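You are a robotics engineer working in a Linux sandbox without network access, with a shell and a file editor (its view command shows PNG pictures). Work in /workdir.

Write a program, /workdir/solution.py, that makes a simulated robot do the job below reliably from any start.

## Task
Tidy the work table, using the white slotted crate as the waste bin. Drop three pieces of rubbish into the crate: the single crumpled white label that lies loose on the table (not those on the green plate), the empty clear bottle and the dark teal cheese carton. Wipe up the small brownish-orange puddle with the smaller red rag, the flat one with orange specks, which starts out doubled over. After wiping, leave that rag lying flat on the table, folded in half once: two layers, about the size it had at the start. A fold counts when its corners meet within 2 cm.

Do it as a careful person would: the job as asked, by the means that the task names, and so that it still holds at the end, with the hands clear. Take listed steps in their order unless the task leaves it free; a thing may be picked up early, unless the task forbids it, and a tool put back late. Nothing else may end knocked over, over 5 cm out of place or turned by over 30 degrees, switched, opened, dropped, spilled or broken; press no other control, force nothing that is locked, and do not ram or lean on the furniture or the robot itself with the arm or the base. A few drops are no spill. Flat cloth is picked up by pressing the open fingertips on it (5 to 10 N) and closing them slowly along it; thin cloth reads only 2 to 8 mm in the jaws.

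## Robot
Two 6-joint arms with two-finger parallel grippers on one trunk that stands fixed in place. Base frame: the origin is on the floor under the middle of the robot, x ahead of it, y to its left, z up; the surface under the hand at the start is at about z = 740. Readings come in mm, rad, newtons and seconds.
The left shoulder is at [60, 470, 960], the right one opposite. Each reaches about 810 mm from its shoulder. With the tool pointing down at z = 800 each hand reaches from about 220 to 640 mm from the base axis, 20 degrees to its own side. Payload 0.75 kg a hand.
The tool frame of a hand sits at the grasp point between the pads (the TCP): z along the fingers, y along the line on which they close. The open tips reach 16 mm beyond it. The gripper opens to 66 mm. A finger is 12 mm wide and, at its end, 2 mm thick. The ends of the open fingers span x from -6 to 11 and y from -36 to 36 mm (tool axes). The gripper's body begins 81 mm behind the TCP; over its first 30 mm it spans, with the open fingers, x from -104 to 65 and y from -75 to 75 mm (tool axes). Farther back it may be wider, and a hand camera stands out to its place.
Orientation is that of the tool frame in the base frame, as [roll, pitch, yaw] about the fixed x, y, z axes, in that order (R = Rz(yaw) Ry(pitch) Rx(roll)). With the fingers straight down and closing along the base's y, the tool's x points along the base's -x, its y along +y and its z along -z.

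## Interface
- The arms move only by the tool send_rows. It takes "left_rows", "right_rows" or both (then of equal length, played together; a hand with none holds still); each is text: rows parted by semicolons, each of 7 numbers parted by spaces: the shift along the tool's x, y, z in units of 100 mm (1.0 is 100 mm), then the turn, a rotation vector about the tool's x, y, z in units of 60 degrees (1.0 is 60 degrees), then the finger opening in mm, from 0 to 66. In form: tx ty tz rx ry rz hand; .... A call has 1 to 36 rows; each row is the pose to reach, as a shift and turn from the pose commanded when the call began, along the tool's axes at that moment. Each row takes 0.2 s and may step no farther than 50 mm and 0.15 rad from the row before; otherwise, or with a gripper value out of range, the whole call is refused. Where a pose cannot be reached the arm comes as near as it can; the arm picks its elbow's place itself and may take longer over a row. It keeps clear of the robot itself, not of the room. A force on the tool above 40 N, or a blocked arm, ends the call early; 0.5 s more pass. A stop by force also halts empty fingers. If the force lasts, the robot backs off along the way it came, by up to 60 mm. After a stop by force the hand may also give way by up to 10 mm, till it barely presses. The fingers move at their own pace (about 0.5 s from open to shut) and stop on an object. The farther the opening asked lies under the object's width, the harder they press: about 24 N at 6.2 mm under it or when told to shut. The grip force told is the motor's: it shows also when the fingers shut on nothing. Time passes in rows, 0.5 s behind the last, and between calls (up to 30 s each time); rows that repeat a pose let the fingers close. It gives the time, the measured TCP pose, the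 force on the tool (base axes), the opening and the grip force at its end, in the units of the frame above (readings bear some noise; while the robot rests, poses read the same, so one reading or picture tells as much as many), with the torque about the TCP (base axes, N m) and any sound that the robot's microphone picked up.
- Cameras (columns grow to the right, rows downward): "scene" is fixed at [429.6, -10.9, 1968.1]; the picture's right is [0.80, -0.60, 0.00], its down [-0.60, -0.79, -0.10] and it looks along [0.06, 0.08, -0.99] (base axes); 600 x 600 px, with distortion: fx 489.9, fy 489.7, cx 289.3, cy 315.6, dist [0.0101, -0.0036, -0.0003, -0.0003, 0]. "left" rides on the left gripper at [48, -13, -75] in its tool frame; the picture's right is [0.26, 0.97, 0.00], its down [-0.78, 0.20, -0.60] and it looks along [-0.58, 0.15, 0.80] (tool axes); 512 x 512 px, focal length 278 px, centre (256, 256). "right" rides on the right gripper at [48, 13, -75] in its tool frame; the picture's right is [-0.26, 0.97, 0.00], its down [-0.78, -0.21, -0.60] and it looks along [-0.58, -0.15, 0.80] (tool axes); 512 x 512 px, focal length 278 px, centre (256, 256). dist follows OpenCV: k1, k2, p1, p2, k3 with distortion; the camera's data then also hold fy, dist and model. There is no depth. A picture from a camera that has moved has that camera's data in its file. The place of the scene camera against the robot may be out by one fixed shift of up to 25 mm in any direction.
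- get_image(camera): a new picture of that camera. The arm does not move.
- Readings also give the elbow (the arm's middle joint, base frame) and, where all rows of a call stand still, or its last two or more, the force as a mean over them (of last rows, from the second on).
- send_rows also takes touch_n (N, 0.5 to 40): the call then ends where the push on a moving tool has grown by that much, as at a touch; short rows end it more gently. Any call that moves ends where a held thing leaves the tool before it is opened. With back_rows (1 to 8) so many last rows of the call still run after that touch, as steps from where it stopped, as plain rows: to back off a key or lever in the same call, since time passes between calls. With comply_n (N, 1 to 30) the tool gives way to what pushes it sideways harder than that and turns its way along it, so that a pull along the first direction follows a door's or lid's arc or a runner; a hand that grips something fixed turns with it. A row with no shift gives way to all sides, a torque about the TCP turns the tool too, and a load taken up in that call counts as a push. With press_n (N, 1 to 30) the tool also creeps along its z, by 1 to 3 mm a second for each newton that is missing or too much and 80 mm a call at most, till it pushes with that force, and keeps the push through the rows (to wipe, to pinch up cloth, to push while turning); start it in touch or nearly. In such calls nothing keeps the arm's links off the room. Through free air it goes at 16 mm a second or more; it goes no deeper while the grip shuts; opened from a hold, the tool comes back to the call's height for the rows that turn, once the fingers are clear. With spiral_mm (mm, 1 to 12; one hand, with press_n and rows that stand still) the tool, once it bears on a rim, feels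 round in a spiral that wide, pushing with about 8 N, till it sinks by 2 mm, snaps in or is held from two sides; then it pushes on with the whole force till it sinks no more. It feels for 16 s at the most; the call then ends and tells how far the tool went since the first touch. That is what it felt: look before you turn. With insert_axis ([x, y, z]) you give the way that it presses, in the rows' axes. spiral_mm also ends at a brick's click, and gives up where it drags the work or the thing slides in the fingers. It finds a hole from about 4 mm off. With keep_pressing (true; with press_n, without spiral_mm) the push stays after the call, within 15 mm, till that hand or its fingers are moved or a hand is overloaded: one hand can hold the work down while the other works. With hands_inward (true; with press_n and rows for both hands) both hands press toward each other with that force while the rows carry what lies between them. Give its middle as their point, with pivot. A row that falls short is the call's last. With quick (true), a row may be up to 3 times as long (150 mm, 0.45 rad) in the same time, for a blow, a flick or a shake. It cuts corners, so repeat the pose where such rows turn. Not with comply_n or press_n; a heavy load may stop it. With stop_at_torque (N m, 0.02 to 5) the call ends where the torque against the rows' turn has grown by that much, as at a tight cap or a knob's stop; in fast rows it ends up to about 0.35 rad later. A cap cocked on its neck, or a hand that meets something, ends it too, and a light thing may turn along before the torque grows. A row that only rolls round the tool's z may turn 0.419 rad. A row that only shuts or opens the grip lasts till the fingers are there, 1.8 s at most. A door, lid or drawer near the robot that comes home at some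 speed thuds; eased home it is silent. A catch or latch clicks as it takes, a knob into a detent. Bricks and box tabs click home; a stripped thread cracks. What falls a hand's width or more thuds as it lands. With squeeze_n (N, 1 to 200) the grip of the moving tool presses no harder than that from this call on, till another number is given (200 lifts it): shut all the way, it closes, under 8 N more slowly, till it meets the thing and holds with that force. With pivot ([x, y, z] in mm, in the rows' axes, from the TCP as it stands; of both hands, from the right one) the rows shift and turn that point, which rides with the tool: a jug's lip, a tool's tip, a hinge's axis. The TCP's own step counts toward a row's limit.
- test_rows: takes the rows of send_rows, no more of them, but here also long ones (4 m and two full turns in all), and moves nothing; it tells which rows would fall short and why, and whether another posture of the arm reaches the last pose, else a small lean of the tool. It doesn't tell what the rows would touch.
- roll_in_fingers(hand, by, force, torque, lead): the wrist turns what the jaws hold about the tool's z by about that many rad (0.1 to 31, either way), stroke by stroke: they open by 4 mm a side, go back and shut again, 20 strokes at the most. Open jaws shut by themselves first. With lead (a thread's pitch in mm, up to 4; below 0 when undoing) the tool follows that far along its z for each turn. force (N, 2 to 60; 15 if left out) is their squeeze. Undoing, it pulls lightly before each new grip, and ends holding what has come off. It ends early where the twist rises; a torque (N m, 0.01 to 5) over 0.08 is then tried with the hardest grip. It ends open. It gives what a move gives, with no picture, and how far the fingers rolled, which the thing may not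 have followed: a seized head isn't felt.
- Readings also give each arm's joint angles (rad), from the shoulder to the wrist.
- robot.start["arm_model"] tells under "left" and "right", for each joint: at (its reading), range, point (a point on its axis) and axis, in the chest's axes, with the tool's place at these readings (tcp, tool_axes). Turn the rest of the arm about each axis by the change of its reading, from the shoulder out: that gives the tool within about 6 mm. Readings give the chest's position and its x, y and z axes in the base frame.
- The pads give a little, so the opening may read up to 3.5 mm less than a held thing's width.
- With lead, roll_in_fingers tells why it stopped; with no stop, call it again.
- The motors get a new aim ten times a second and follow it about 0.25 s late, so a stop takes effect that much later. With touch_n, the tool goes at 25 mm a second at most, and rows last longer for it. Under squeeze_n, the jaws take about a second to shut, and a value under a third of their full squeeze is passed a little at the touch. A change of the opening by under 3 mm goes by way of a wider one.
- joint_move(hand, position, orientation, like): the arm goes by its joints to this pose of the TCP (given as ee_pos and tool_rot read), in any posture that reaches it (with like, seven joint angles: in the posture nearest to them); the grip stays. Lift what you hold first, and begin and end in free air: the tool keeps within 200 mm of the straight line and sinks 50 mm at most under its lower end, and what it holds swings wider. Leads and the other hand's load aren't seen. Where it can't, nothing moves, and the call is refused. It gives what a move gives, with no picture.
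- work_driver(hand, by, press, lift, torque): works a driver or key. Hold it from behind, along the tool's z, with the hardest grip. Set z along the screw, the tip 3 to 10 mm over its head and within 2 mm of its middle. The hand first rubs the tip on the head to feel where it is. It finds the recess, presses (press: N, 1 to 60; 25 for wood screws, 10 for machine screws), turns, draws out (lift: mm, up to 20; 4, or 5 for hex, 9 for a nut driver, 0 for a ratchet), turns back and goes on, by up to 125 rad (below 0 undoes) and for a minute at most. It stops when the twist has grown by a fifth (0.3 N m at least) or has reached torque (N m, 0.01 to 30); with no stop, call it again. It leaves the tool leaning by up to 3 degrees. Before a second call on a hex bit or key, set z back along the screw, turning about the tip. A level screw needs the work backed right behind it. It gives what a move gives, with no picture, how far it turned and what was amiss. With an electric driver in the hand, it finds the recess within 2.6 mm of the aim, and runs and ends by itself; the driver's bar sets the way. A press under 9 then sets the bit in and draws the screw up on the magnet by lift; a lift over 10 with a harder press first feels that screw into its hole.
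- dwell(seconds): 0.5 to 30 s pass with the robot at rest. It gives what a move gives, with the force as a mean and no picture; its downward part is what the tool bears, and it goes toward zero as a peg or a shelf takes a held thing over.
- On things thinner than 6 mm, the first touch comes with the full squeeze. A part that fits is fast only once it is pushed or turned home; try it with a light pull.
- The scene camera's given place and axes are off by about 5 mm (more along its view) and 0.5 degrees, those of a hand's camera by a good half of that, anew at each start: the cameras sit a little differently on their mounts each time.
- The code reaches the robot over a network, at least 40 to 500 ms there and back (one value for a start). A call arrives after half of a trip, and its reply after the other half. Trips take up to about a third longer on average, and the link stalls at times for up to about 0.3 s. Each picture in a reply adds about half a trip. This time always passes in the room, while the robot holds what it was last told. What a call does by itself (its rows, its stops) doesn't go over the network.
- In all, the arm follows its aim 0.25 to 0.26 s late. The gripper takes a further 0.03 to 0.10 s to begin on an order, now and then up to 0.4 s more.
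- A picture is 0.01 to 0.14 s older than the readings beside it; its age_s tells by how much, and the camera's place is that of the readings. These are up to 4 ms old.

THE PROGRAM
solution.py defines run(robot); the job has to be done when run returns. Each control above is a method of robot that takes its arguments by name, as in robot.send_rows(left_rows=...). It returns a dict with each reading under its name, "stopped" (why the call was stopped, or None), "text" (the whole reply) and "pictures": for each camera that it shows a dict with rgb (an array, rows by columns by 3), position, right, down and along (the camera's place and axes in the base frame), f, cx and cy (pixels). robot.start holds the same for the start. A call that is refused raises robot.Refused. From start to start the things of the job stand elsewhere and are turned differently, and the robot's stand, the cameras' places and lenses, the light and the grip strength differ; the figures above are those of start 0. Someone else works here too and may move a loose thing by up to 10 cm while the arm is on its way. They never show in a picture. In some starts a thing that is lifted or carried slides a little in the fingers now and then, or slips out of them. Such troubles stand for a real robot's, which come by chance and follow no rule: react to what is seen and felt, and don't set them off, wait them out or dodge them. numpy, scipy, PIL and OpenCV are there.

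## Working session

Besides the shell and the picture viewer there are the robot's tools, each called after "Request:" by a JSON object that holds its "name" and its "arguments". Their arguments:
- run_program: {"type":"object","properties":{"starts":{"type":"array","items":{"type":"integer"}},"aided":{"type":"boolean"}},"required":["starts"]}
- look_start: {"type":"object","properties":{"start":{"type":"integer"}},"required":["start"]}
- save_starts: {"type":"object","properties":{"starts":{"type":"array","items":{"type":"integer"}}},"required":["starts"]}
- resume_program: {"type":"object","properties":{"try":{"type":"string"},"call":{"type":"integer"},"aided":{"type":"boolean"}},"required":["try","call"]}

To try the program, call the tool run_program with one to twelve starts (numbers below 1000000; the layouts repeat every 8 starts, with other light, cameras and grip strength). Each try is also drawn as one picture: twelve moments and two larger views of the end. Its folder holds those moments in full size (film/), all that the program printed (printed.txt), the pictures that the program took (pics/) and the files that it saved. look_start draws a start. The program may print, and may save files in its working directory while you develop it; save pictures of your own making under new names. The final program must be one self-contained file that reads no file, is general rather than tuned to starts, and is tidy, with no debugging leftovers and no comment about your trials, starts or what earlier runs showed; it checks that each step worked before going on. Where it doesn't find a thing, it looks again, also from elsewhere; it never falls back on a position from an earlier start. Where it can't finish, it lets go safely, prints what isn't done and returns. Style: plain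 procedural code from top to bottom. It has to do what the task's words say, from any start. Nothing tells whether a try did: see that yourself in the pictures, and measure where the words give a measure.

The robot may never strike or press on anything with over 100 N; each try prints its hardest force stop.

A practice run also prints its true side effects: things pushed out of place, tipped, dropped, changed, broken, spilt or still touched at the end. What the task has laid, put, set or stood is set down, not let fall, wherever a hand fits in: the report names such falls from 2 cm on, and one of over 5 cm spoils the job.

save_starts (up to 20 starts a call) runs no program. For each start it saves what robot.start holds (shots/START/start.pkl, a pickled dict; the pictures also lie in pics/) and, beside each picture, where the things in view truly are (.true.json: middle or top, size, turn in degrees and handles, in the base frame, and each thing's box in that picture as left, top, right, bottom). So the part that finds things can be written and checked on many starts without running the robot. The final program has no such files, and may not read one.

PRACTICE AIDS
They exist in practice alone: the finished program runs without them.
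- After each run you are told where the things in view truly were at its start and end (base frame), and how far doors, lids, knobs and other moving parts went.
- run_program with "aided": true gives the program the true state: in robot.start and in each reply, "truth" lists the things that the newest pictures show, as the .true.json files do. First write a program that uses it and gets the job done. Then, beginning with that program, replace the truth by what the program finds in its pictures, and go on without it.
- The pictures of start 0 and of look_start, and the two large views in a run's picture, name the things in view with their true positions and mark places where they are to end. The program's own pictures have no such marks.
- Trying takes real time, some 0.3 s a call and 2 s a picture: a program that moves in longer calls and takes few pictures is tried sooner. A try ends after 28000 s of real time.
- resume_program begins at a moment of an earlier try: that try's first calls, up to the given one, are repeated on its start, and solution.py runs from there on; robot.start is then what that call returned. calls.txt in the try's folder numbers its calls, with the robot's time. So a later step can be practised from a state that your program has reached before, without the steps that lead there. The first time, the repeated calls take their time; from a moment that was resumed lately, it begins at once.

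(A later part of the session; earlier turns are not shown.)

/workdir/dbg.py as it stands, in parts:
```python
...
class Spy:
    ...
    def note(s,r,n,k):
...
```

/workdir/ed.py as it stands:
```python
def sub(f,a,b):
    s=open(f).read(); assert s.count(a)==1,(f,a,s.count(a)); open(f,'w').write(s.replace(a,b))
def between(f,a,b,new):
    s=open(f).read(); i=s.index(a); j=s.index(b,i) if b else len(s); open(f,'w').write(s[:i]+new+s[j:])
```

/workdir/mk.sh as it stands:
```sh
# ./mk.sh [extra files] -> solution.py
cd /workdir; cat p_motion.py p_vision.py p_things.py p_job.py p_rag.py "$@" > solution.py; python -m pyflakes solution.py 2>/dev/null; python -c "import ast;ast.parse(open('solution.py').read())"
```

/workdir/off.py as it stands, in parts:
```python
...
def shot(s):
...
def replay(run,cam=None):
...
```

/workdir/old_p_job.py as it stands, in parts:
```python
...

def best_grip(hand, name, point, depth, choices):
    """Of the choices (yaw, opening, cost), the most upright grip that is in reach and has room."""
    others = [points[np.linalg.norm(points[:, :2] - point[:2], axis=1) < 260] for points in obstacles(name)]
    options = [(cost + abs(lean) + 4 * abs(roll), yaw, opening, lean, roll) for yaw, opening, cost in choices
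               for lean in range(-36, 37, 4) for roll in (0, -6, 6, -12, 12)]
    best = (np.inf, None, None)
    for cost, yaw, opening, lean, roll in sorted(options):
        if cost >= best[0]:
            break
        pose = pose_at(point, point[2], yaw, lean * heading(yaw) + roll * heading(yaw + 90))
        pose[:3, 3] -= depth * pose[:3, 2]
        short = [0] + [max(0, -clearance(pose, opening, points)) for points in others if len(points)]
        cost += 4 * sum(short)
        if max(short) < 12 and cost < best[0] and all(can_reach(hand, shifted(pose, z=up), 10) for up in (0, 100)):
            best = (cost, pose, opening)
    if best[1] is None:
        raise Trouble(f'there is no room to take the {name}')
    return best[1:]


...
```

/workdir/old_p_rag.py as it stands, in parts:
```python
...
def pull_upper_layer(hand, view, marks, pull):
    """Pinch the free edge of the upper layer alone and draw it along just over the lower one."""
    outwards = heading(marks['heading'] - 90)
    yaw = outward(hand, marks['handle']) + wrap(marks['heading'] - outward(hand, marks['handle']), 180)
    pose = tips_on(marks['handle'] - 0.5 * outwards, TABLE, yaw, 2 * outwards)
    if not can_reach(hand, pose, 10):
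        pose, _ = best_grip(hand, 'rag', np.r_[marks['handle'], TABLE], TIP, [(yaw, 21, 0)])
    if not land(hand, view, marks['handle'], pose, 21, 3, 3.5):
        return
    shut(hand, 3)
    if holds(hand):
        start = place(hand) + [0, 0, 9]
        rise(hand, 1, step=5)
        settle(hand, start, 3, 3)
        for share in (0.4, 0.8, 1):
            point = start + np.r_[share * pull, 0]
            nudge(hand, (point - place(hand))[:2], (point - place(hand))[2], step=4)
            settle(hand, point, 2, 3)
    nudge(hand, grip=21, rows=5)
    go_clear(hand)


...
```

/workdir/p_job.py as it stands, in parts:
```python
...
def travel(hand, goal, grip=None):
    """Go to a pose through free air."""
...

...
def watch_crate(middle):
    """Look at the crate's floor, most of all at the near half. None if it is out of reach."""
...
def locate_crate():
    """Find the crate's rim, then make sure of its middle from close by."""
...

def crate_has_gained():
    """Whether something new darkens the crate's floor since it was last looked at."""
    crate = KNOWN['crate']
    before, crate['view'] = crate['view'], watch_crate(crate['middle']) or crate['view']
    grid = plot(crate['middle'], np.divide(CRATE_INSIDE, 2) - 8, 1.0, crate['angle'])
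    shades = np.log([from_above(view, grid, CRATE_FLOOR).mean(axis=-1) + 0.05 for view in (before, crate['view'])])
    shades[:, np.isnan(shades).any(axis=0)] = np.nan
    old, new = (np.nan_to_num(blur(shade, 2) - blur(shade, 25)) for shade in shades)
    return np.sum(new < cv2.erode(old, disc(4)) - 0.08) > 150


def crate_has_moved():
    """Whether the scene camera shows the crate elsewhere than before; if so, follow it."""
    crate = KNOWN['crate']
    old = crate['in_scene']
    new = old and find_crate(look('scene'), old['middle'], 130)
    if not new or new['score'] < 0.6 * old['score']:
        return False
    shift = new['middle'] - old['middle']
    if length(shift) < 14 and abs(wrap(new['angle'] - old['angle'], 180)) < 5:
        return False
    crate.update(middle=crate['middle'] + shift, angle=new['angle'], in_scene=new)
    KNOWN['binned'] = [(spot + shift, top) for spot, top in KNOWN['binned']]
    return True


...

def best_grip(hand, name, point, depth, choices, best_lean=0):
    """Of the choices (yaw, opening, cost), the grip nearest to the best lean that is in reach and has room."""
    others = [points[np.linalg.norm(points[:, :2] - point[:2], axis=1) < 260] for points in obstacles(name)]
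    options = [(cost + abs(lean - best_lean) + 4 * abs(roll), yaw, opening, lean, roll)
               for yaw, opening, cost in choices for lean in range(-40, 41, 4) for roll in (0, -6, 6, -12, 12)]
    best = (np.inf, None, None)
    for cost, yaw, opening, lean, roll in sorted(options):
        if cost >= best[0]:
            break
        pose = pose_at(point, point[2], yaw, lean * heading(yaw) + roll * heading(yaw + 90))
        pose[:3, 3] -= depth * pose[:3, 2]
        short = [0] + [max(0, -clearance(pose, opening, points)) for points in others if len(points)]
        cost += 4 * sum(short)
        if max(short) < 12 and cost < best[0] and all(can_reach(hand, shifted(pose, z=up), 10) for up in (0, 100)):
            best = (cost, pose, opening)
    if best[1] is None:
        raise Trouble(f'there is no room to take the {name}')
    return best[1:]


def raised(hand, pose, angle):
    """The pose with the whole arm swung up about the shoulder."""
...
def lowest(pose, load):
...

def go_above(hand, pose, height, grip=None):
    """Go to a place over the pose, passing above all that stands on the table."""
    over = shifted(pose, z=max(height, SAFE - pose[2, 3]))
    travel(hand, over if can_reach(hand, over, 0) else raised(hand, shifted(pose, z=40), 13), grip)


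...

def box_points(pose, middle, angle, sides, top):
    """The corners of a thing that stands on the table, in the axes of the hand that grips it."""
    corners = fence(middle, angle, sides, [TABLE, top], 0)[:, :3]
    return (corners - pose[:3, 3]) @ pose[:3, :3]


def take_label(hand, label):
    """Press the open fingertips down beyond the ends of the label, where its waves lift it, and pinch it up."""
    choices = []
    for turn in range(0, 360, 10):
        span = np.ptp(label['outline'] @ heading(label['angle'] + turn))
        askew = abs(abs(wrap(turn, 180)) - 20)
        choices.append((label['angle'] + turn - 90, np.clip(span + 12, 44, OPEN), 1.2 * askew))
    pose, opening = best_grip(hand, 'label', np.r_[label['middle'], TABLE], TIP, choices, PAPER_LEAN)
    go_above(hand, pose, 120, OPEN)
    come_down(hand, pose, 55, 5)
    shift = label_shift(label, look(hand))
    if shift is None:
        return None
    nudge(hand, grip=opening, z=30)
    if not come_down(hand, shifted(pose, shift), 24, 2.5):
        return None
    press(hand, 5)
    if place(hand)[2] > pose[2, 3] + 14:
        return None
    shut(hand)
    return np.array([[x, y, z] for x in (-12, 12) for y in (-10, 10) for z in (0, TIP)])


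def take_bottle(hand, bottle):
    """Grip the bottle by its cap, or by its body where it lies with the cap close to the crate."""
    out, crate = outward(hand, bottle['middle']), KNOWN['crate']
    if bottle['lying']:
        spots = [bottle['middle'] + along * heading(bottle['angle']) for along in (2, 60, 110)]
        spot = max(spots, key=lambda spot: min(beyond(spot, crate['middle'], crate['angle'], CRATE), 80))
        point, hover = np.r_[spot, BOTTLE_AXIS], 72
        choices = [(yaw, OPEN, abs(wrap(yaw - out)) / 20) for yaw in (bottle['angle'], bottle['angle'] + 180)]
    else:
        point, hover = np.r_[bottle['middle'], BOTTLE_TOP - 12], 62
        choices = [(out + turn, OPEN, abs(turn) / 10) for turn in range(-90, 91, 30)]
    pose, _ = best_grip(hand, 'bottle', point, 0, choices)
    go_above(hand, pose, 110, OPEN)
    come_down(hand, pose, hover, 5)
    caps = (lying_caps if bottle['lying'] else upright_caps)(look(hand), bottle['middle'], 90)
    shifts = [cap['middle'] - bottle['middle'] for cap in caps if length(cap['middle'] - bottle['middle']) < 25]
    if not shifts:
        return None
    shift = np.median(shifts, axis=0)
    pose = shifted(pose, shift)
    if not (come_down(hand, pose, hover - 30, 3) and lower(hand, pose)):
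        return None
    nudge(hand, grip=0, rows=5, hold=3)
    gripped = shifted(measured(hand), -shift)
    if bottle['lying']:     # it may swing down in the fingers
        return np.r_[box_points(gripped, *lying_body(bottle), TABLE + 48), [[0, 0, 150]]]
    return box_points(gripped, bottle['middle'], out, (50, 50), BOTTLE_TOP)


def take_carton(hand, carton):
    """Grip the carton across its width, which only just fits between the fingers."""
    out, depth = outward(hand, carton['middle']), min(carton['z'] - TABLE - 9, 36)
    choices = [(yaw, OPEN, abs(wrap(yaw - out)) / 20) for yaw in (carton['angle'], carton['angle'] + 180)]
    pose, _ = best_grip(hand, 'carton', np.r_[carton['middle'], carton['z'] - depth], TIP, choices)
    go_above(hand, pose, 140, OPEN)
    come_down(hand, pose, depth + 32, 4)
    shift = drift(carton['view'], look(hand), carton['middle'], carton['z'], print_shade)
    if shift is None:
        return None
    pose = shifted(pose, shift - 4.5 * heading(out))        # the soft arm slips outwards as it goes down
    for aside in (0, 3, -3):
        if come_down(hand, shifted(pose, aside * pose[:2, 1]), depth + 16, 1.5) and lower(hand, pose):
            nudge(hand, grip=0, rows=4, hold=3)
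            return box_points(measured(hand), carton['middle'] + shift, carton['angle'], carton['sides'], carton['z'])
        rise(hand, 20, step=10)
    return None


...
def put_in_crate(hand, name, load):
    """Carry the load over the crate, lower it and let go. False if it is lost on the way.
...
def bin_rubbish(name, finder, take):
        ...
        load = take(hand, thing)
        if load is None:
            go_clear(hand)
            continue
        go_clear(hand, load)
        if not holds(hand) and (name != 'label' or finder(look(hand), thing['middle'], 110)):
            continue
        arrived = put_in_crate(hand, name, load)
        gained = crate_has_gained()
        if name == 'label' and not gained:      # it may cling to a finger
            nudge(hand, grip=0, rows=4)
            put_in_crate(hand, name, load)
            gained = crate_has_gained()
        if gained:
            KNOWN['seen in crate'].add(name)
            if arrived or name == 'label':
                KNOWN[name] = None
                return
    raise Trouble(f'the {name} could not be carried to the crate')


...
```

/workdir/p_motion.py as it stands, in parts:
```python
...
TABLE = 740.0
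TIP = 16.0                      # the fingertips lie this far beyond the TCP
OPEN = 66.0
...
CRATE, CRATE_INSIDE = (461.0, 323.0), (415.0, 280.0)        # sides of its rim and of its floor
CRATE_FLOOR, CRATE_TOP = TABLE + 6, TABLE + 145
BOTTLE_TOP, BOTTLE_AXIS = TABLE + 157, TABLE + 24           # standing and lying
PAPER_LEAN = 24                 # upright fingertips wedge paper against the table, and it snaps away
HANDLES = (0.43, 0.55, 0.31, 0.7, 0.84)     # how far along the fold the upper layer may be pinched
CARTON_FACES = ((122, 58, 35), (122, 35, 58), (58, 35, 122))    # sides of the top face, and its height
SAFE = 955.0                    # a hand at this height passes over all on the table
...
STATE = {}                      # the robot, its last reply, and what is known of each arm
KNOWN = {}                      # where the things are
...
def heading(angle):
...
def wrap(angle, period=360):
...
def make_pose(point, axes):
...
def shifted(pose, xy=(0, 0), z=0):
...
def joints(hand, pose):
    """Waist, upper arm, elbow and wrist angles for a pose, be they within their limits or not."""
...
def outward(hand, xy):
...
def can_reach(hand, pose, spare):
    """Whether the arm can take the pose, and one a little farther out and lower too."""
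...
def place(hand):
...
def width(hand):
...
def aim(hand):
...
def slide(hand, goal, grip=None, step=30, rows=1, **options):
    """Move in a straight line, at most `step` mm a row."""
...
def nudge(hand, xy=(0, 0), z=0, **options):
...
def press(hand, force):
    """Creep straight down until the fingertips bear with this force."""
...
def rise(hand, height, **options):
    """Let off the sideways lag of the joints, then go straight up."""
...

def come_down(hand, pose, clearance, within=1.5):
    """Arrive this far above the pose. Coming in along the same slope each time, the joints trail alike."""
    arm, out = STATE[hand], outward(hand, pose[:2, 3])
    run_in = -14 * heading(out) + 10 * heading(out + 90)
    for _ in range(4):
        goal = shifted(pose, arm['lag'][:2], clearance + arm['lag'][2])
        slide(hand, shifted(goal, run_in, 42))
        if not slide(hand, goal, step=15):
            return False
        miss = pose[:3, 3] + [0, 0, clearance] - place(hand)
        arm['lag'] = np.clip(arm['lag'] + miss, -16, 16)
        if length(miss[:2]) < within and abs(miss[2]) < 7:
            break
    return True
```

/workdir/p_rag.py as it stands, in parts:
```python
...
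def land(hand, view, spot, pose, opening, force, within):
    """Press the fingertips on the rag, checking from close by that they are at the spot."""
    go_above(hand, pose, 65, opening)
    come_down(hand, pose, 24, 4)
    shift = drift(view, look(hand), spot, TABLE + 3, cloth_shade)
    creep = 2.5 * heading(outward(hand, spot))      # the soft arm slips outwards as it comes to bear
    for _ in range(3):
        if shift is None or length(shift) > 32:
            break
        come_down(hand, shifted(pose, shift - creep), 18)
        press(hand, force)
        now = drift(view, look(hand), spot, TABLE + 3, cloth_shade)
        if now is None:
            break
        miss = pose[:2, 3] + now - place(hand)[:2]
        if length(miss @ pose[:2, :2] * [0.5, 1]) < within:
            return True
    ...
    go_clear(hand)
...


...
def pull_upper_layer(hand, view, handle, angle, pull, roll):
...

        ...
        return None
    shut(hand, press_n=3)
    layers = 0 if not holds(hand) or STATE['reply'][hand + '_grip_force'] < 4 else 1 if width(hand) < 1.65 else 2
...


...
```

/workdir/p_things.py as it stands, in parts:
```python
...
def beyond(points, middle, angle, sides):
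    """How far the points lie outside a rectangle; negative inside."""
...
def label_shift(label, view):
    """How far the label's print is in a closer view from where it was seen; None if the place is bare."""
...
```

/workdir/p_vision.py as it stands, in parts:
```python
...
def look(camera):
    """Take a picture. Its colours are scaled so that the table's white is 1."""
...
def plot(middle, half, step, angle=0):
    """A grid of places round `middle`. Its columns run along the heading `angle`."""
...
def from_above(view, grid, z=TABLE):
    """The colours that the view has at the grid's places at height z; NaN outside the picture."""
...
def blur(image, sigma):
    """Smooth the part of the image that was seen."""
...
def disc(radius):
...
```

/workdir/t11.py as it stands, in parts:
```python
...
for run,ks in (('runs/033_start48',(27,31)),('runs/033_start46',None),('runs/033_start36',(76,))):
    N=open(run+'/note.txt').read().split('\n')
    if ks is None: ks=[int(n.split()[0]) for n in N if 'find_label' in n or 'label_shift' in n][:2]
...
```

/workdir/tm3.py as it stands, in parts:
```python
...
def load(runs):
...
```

View /workdir/runs/036_start66/film.png

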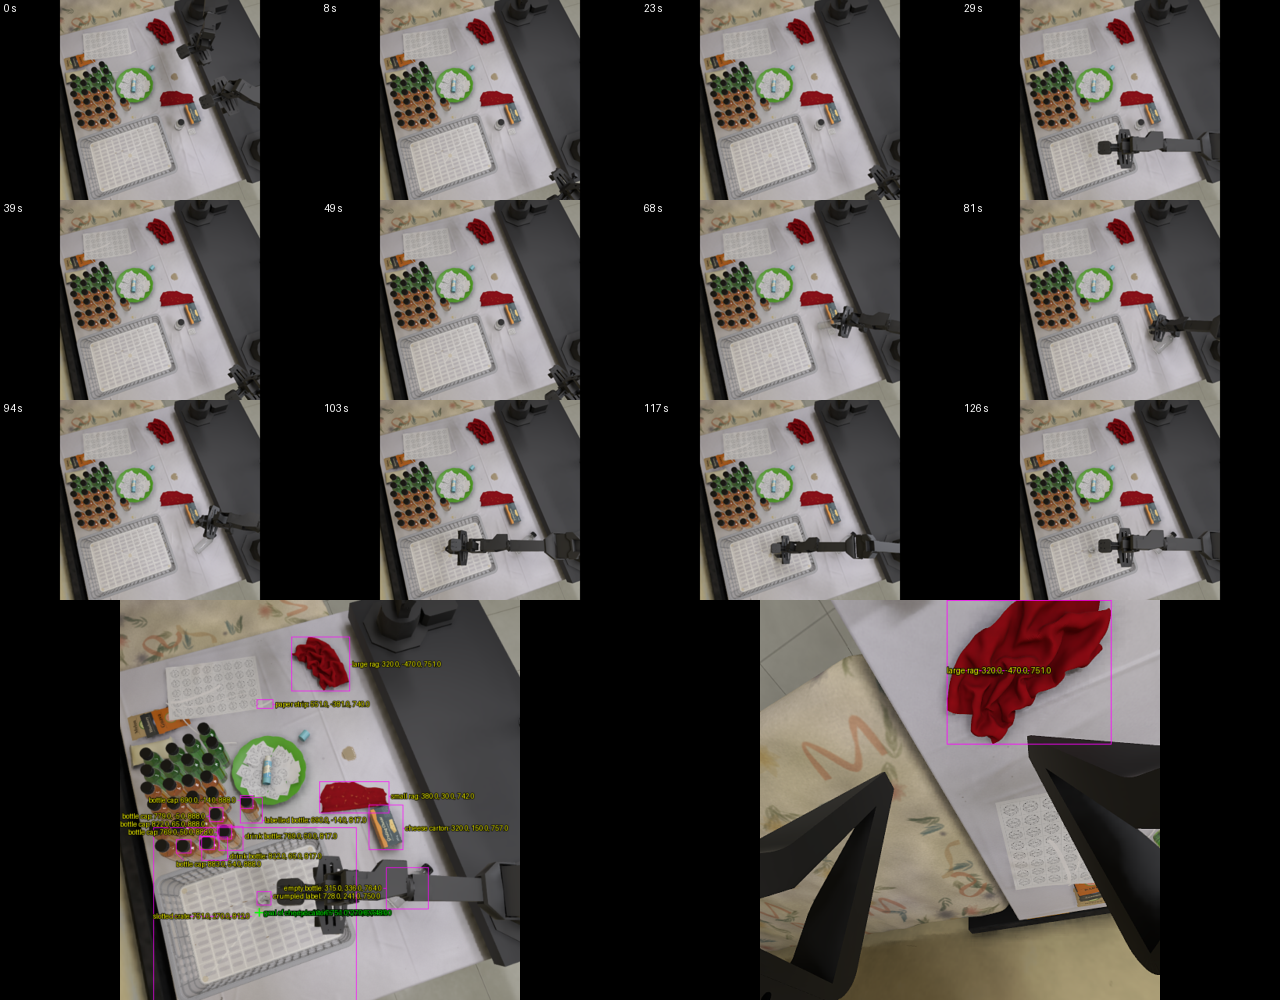

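```bash
cd /workdir && python - <<'E'
from off import *
shot(2)
L=pickle.load(open('runs/036_start66/log.pkl','rb'))
a=L[45]['arms']['left']; STATE['left']['twist']=a['twist']
P=make_pose([365,248,755],a['aim'][:3,:3])
for up in (0,50,100,150,200): print(up,np.degrees(joints('left',shifted(P,z=up))))
E
```

```text
0 [-39.9  35.7 115.   27.4  16.  152.9]
50 [-39.9  27.1 114.6  17.9  24.3 162.9]
100 [-39.9  19.6 112.5  13.3  33.5 168.3]
150 [-39.9  13.5 108.8  10.7  43.1 171.5]
200 [-39.9   9.  103.6   9.2  52.7 173.8]
```

```bash
cd /workdir && python - <<'E'
from ed import *
between('p_job.py','def go_above','def box_points','''def clear_above(hand, pose, top, load=np.array([[0, 0, TIP]])):
    """The pose over this one that has the fingertips, or the load, above `top`; straight up where it can be."""
    while lowest(pose, load) < top:
        higher = shifted(pose, z=10)
        pose = higher if can_reach(hand, higher, 4) else raised(hand, pose, 1)
    return pose


def go_above(hand, pose, height, grip):
    """Go to a place at least so high over the pose, passing above all that stands on the table."""
    travel(hand, clear_above(hand, pose, max(pose[2, 3] + height, SAFE) - TIP - 5), grip)


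def go_clear(hand, load=np.array([[0, 0, TIP]])):
    """Lift the hand, and its load, above all that stands on the table."""
    rise(hand, 25, step=12)
    slide(hand, clear_above(hand, aim(hand), SAFE - TIP, load), step=25)


def shut(hand, force):
    """Close the fingertips slowly along what they press on."""
    for _ in range(4):
        if nudge(hand, grip=0, rows=8, hold=3, press_n=force):
            return
        STATE[hand]['grip'] = width(hand)


''')
between('p_job.py','def take_label','def take_bottle','''def take_label(hand, label):
    """Press the fingertips on the label and pinch it up. Held down so, it cannot spring away as it buckles."""
    choices = [(label['angle'] + turn, 26, 0.12 * abs(wrap(turn, 180))) for turn in range(0, 360, 10)]
    pose, opening = best_grip(hand, 'label', np.r_[label['middle'], TABLE], TIP, choices)
    bearing_part = 2.5 - 6 * np.clip(pose[2, 0] / 0.2, -1, 1)       # leaning fingertips touch with one corner
    pose = shifted(pose, -bearing_part * pose[:2, 0])
    go_above(hand, pose, 120, OPEN)
    shift = label_shift(label, look(hand)) if come_down(hand, pose, 55, 5) else None
    if shift is None:
        return None
    nudge(hand, grip=opening, z=30)
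    if not come_down(hand, shifted(pose, shift + against_creep(hand, pose, 2.5)), 24, 2):
        return None
    press(hand, 5)
    if place(hand)[2] > pose[2, 3] + 14:
        return None
    shut(hand, 5)
    return np.array([[x, y, z] for x in (-12, 12) for y in (-10, 10) for z in (0, TIP)])


''')
sub('p_job.py','def best_grip(hand, name, point, depth, choices, best_lean=0):','def best_grip(hand, name, point, depth, choices):')
sub('p_job.py','the grip nearest to the best lean that is in reach and has room','the most upright grip that is in reach and has room')
sub('p_job.py','abs(lean - best_lean)','abs(lean)')
sub('p_job.py',"pose = shifted(pose, shift - 4.5 * heading(out))        # the soft arm slips outwards as it goes down","pose = shifted(pose, shift + against_creep(hand, pose, 4.5))")
sub('p_rag.py',"    creep = 2.5 * heading(outward(hand, spot))      # the soft arm slips outwards as it comes to bear\n","")
sub('p_rag.py',"shifted(pose, shift - creep)","shifted(pose, shift + against_creep(hand, pose, 2.5))")
sub('p_rag.py',"shut(hand, press_n=3)","shut(hand, 3)")
sub('p_motion.py',"PAPER_LEAN = 24                 # upright fingertips wedge paper against the table, and it snaps away\n","")
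sub('p_motion.py','def come_down(','''def against_creep(hand, pose, creep):
    """The shift that makes up for the soft arm, which slips outwards by `creep` as it goes straight down."""
    return -creep * heading(outward(hand, pose[:2, 3]))


def come_down(''')
E
./mk.sh; cat > t14.py <<'E'
# things that jumped while no hand was near
import pickle,glob,numpy as np,sys
for f in sorted(glob.glob('runs/0[23]*/log.pkl')):
    try: L=pickle.load(open(f,'rb'))
    except Exception: continue
    T={}
    for i,r in enumerate(L):
        if 'left_ee_pos' in r: H=np.array([r['left_ee_pos'],r['right_ee_pos']])
        for t in r.get('truth',[]):
            n=t['name']
            if n in('crumpled label','empty bottle','cheese carton','small rag','slotted crate'):
                c=np.array(t['centre'])
                if n in T and 18<np.linalg.norm(c-T[n][0])<130 and abs(c[2]-T[n][0][2])<3 and T[n][1]>60 and np.linalg.norm(H-c,axis=1).min()>60 and (n!='small rag' or H[1,2]>800):
                    print(f[5:-8],i,n,T[n][0],c)
                T[n]=(c,np.linalg.norm(H-c,axis=1).min())
E
python t14.py | tail -30
```

```text
022_start5 48 crumpled label [-1350.  1965.   897.] [-1327.  1977.   895.]
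022_start5 69 crumpled label [-1704.  2105.  1105.] [-1742.  2118.  1107.]
022_start5 102 crumpled label [-1793. -1034.   102.] [-1814. -1014.   101.]
026_start33 214 small rag [ 284. -199.  869.] [ 224. -140.  868.]
030_start38 93 empty bottle [643. 354. 822.] [626. 371. 822.]
034_start51 65 crumpled label [ -714. -1425.    19.] [ -642. -1476.    18.]
```

```bash
cd /workdir && cat > t14.py <<'E'
# first motion of each thing: where was the hand?
import pickle,glob,numpy as np,sys,collections
n_ok=collections.Counter()
for f in sorted(glob.glob('runs/0[23]*/log.pkl')):
    try: L=pickle.load(open(f,'rb'))
    except Exception: continue
    T={}; done=set(); Hp=None
    for i,r in enumerate(L):
        if 'left_ee_pos' in r: Hp,H=(H if i else None),np.array([r['left_ee_pos'],r['right_ee_pos']])
        for t in r.get('truth',[]):
            n=t['name']
            if n in('crumpled label','empty bottle','cheese carton','small rag','slotted crate') and n not in done:
                c=np.array(t['centre']); T.setdefault(n,c)
                if np.linalg.norm((c-T[n])[:2])>14 or abs(c[2]-T[n][2])>8:
                    done.add(n); d=np.linalg.norm(H-c,axis=1).min()
                    if d>(95 if n=='empty bottle' else 50) : print(f[5:-8],i,n,T[n],c,int(d))
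                    else: n_ok[n]+=1
print(n_ok)
E
python t14.py | tail -30
```

```text
029_start33 15 small rag [ 317. -189.  744.] [ 311. -202.  762.] 66
033_start48 37 crumpled label [360. 200. 742.] [-1771. -1776.  2103.] 2652
035_start67 103 slotted crate [751. 328. 812.] [755. 342. 812.] 121
Counter({'crumpled label': 67, 'empty bottle': 40, 'small rag': 38, 'cheese carton': 34})
```

```bash
cd /workdir && cat > t15.py <<'E'
# crate_has_gained on logged views, with and without registration
from off import *
import re
for run in sys.argv[1:]:
    N=open(run+'/note.txt').read(); m=re.search(r'(\d+) t\d+ locate_crate.*middle=\[ *([\d.]+) +([\d.]+) *\] angle=([\d.]+)',N)
    idx=[int(x) for x in re.findall(r'(\d+) t\d+ crate_has_gained',N)]; mid=np.array([float(m[2]),float(m[3])]); ang=float(m[4])
    grid=plot(mid,np.divide(CRATE_INSIDE,2)-8,1.0,ang); prev=None; out=[]
    for i,v,T in replay(run,'left'):
        if i==int(m[1]) or i in idx:
            sh=np.log(from_above(v,grid,CRATE_FLOOR).mean(axis=-1)+0.05)
            n=sum(beyond(T[k]['centre'],np.array(T['slotted crate']['centre'][:2]),T['slotted crate']['yaw']+90,CRATE)<0 and 740<T[k]['centre'][2]<900 for k in('crumpled label','empty bottle','cheese carton'))
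            if prev is not None:
                shades=np.array([prev[0],sh]); shades[:,np.isnan(shades).any(axis=0)]=np.nan
                old,new=(np.nan_to_num(blur(s,2)-blur(s,25)) for s in shades)
                a=np.sum(new<cv2.erode(old,disc(4))-0.08)
                b=min(np.sum(new<np.roll(cv2.erode(old,disc(4)),(dy,dx),(0,1))-0.08) for dx in range(-16,17,4) for dy in range(-16,17,4))
                out.append('%+d:%d/%d'%(n-prev[1],a,b))
            prev=(sh,n)
    print(run[5:],*out)
E
python t15.py runs/033* runs/034* runs/035* runs/036* 2>&1 | paste - - | column -t -s$'\t'
```

```text
bash: column: command not found
```

```bash
cd /workdir && python t15.py runs/033* runs/034* runs/035* runs/036* 2>&1 | sed 's/_start/:/' | paste - - 
```

```text
033:33 +1:389/389 +1:550/550 +1:6202/6101	033:34 +1:608/608 +1:3338/3338 +1:5171/4815
033:36 +1:198/182 +1:3359/3329 +1:6543/6543	033:37 +1:760/654 +1:4283/4276 +1:5964/5964
033:43 +1:260/235 +1:3292/3274 +1:3809/3809	033:46 +1:519/403 +1:3224/3203 +1:6583/6086
033:47 +1:396/395 +2:6766/6766	033:48 +0:981/135 +1:1427/1427 +1:3623/3623
034:48 +1:1998/1506 +1:1045/572	034:49 +1:676/676 +0:55/55
034:50 +1:826/795 +1:373/353	034:51 +1:4035/4025
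034:52 +1:649/627	034:53 +0:229/137
034:54 +1:3487/3487 +0:52/19	034:55 +1:476/449
034:56 +1:1784/639	034:57 +1:477/477 +1:3/3
034:58 +1:582/562	034:59 +1:444/444
035:60 +1:550/500	035:61 +1:327/327
035:64 +0:1285/20	035:67 +0:65/7 +0:0/0 +0:947/756
035:68 +1:610/610	035:69 +1:610/610
035:72 +0:72/9 +0:0/0	035:75 +1:891/816
035:80 +1:207/113	035:83 +1:400/384
036:62 +1:501/501	036:63 +1:543/543
036:65 +1:474/464	036:66 +1:356/356
036:76 +1:666/545	036:77 +1:683/674
036:88 +1:1037/320	036:91 +1:649/615
036:96 +1:984/422	036:99 +1:399/399
```

```bash
cd /workdir && python - <<'E'
from ed import *
between('p_job.py','def crate_has_gained','def crate_has_moved','''def crate_has_gained(spot, radius):
    """Whether something new darkens the crate's floor round the spot since it was last looked at."""
    crate = KNOWN['crate']
    before, crate['view'] = crate['view'], watch_crate(crate['middle']) or crate['view']
    grid = plot(crate['middle'], np.divide(CRATE_INSIDE, 2) - 8, 1.0, crate['angle'])
    shades = np.log([from_above(view, grid, CRATE_FLOOR).mean(axis=-1) + 0.05 for view in (before, crate['view'])])
    shades[:, np.isnan(shades).any(axis=0)] = np.nan
    old, new = (np.nan_to_num(blur(shade, 2) - blur(shade, 25)) for shade in shades)
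    limit = cv2.erode(old, disc(4)) - 0.08
    nudges = itertools.product(range(-16, 17, 4), repeat=2)
    darker = min((new < np.roll(limit, shift, (0, 1)) for shift in nudges), key=np.sum)
    return np.sum(darker[np.linalg.norm(grid - spot, axis=-1) < radius]) > 110


''')
sub('p_job.py','''        gained = crate_has_gained()
        if name == 'label' and not gained:      # it may cling to a finger
            nudge(hand, grip=0, rows=4)
            put_in_crate(hand, name, load)
            gained = crate_has_gained()
''','''        gained = crate_has_gained(KNOWN['binned'][-1][0], 75 if name == 'label' else 400)
        if name == 'label' and not gained:      # it may cling to a finger
            nudge(hand, grip=0, rows=4)
            put_in_crate(hand, name, load)
            gained = crate_has_gained(KNOWN['binned'][-1][0], 75)
''')
E
./mk.sh dbg.py; sed -n '/^def put_in_crate/,/^def survey/p' p_job.py | head -5
```

```text
def put_in_crate(hand, name, load):
    """Carry the load over the crate, lower it and let go. False if it is lost on the way.

    Crushed paper springs away when it falls, and may be too thin to feel: it is always laid on the floor.
    """
```

```bash
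cd /workdir && python - <<'E'
from ed import *
sub('p_job.py','''def crate_has_gained(spot, radius):
    """Whether something new darkens the crate's floor round the spot since it was last looked at."""''','''def crate_has_gained(name):
    """Whether something new darkens the crate's floor since it was last looked at."""''')
sub('p_job.py','''    return np.sum(darker[np.linalg.norm(grid - spot, axis=-1) < radius]) > 110
''','''    if name == 'label':     # it does not roll away from where it is laid
        darker &= np.linalg.norm(grid - KNOWN['binned'][-1][0], axis=-1) < 75
    return darker.sum() > 110
''')
sub('p_job.py',"crate_has_gained(KNOWN['binned'][-1][0], 75 if name == 'label' else 400)","crate_has_gained(name)")
sub('p_job.py',"crate_has_gained(KNOWN['binned'][-1][0], 75)","crate_has_gained(name)")
E
./mk.sh dbg.py
```

```text
(no output)
```

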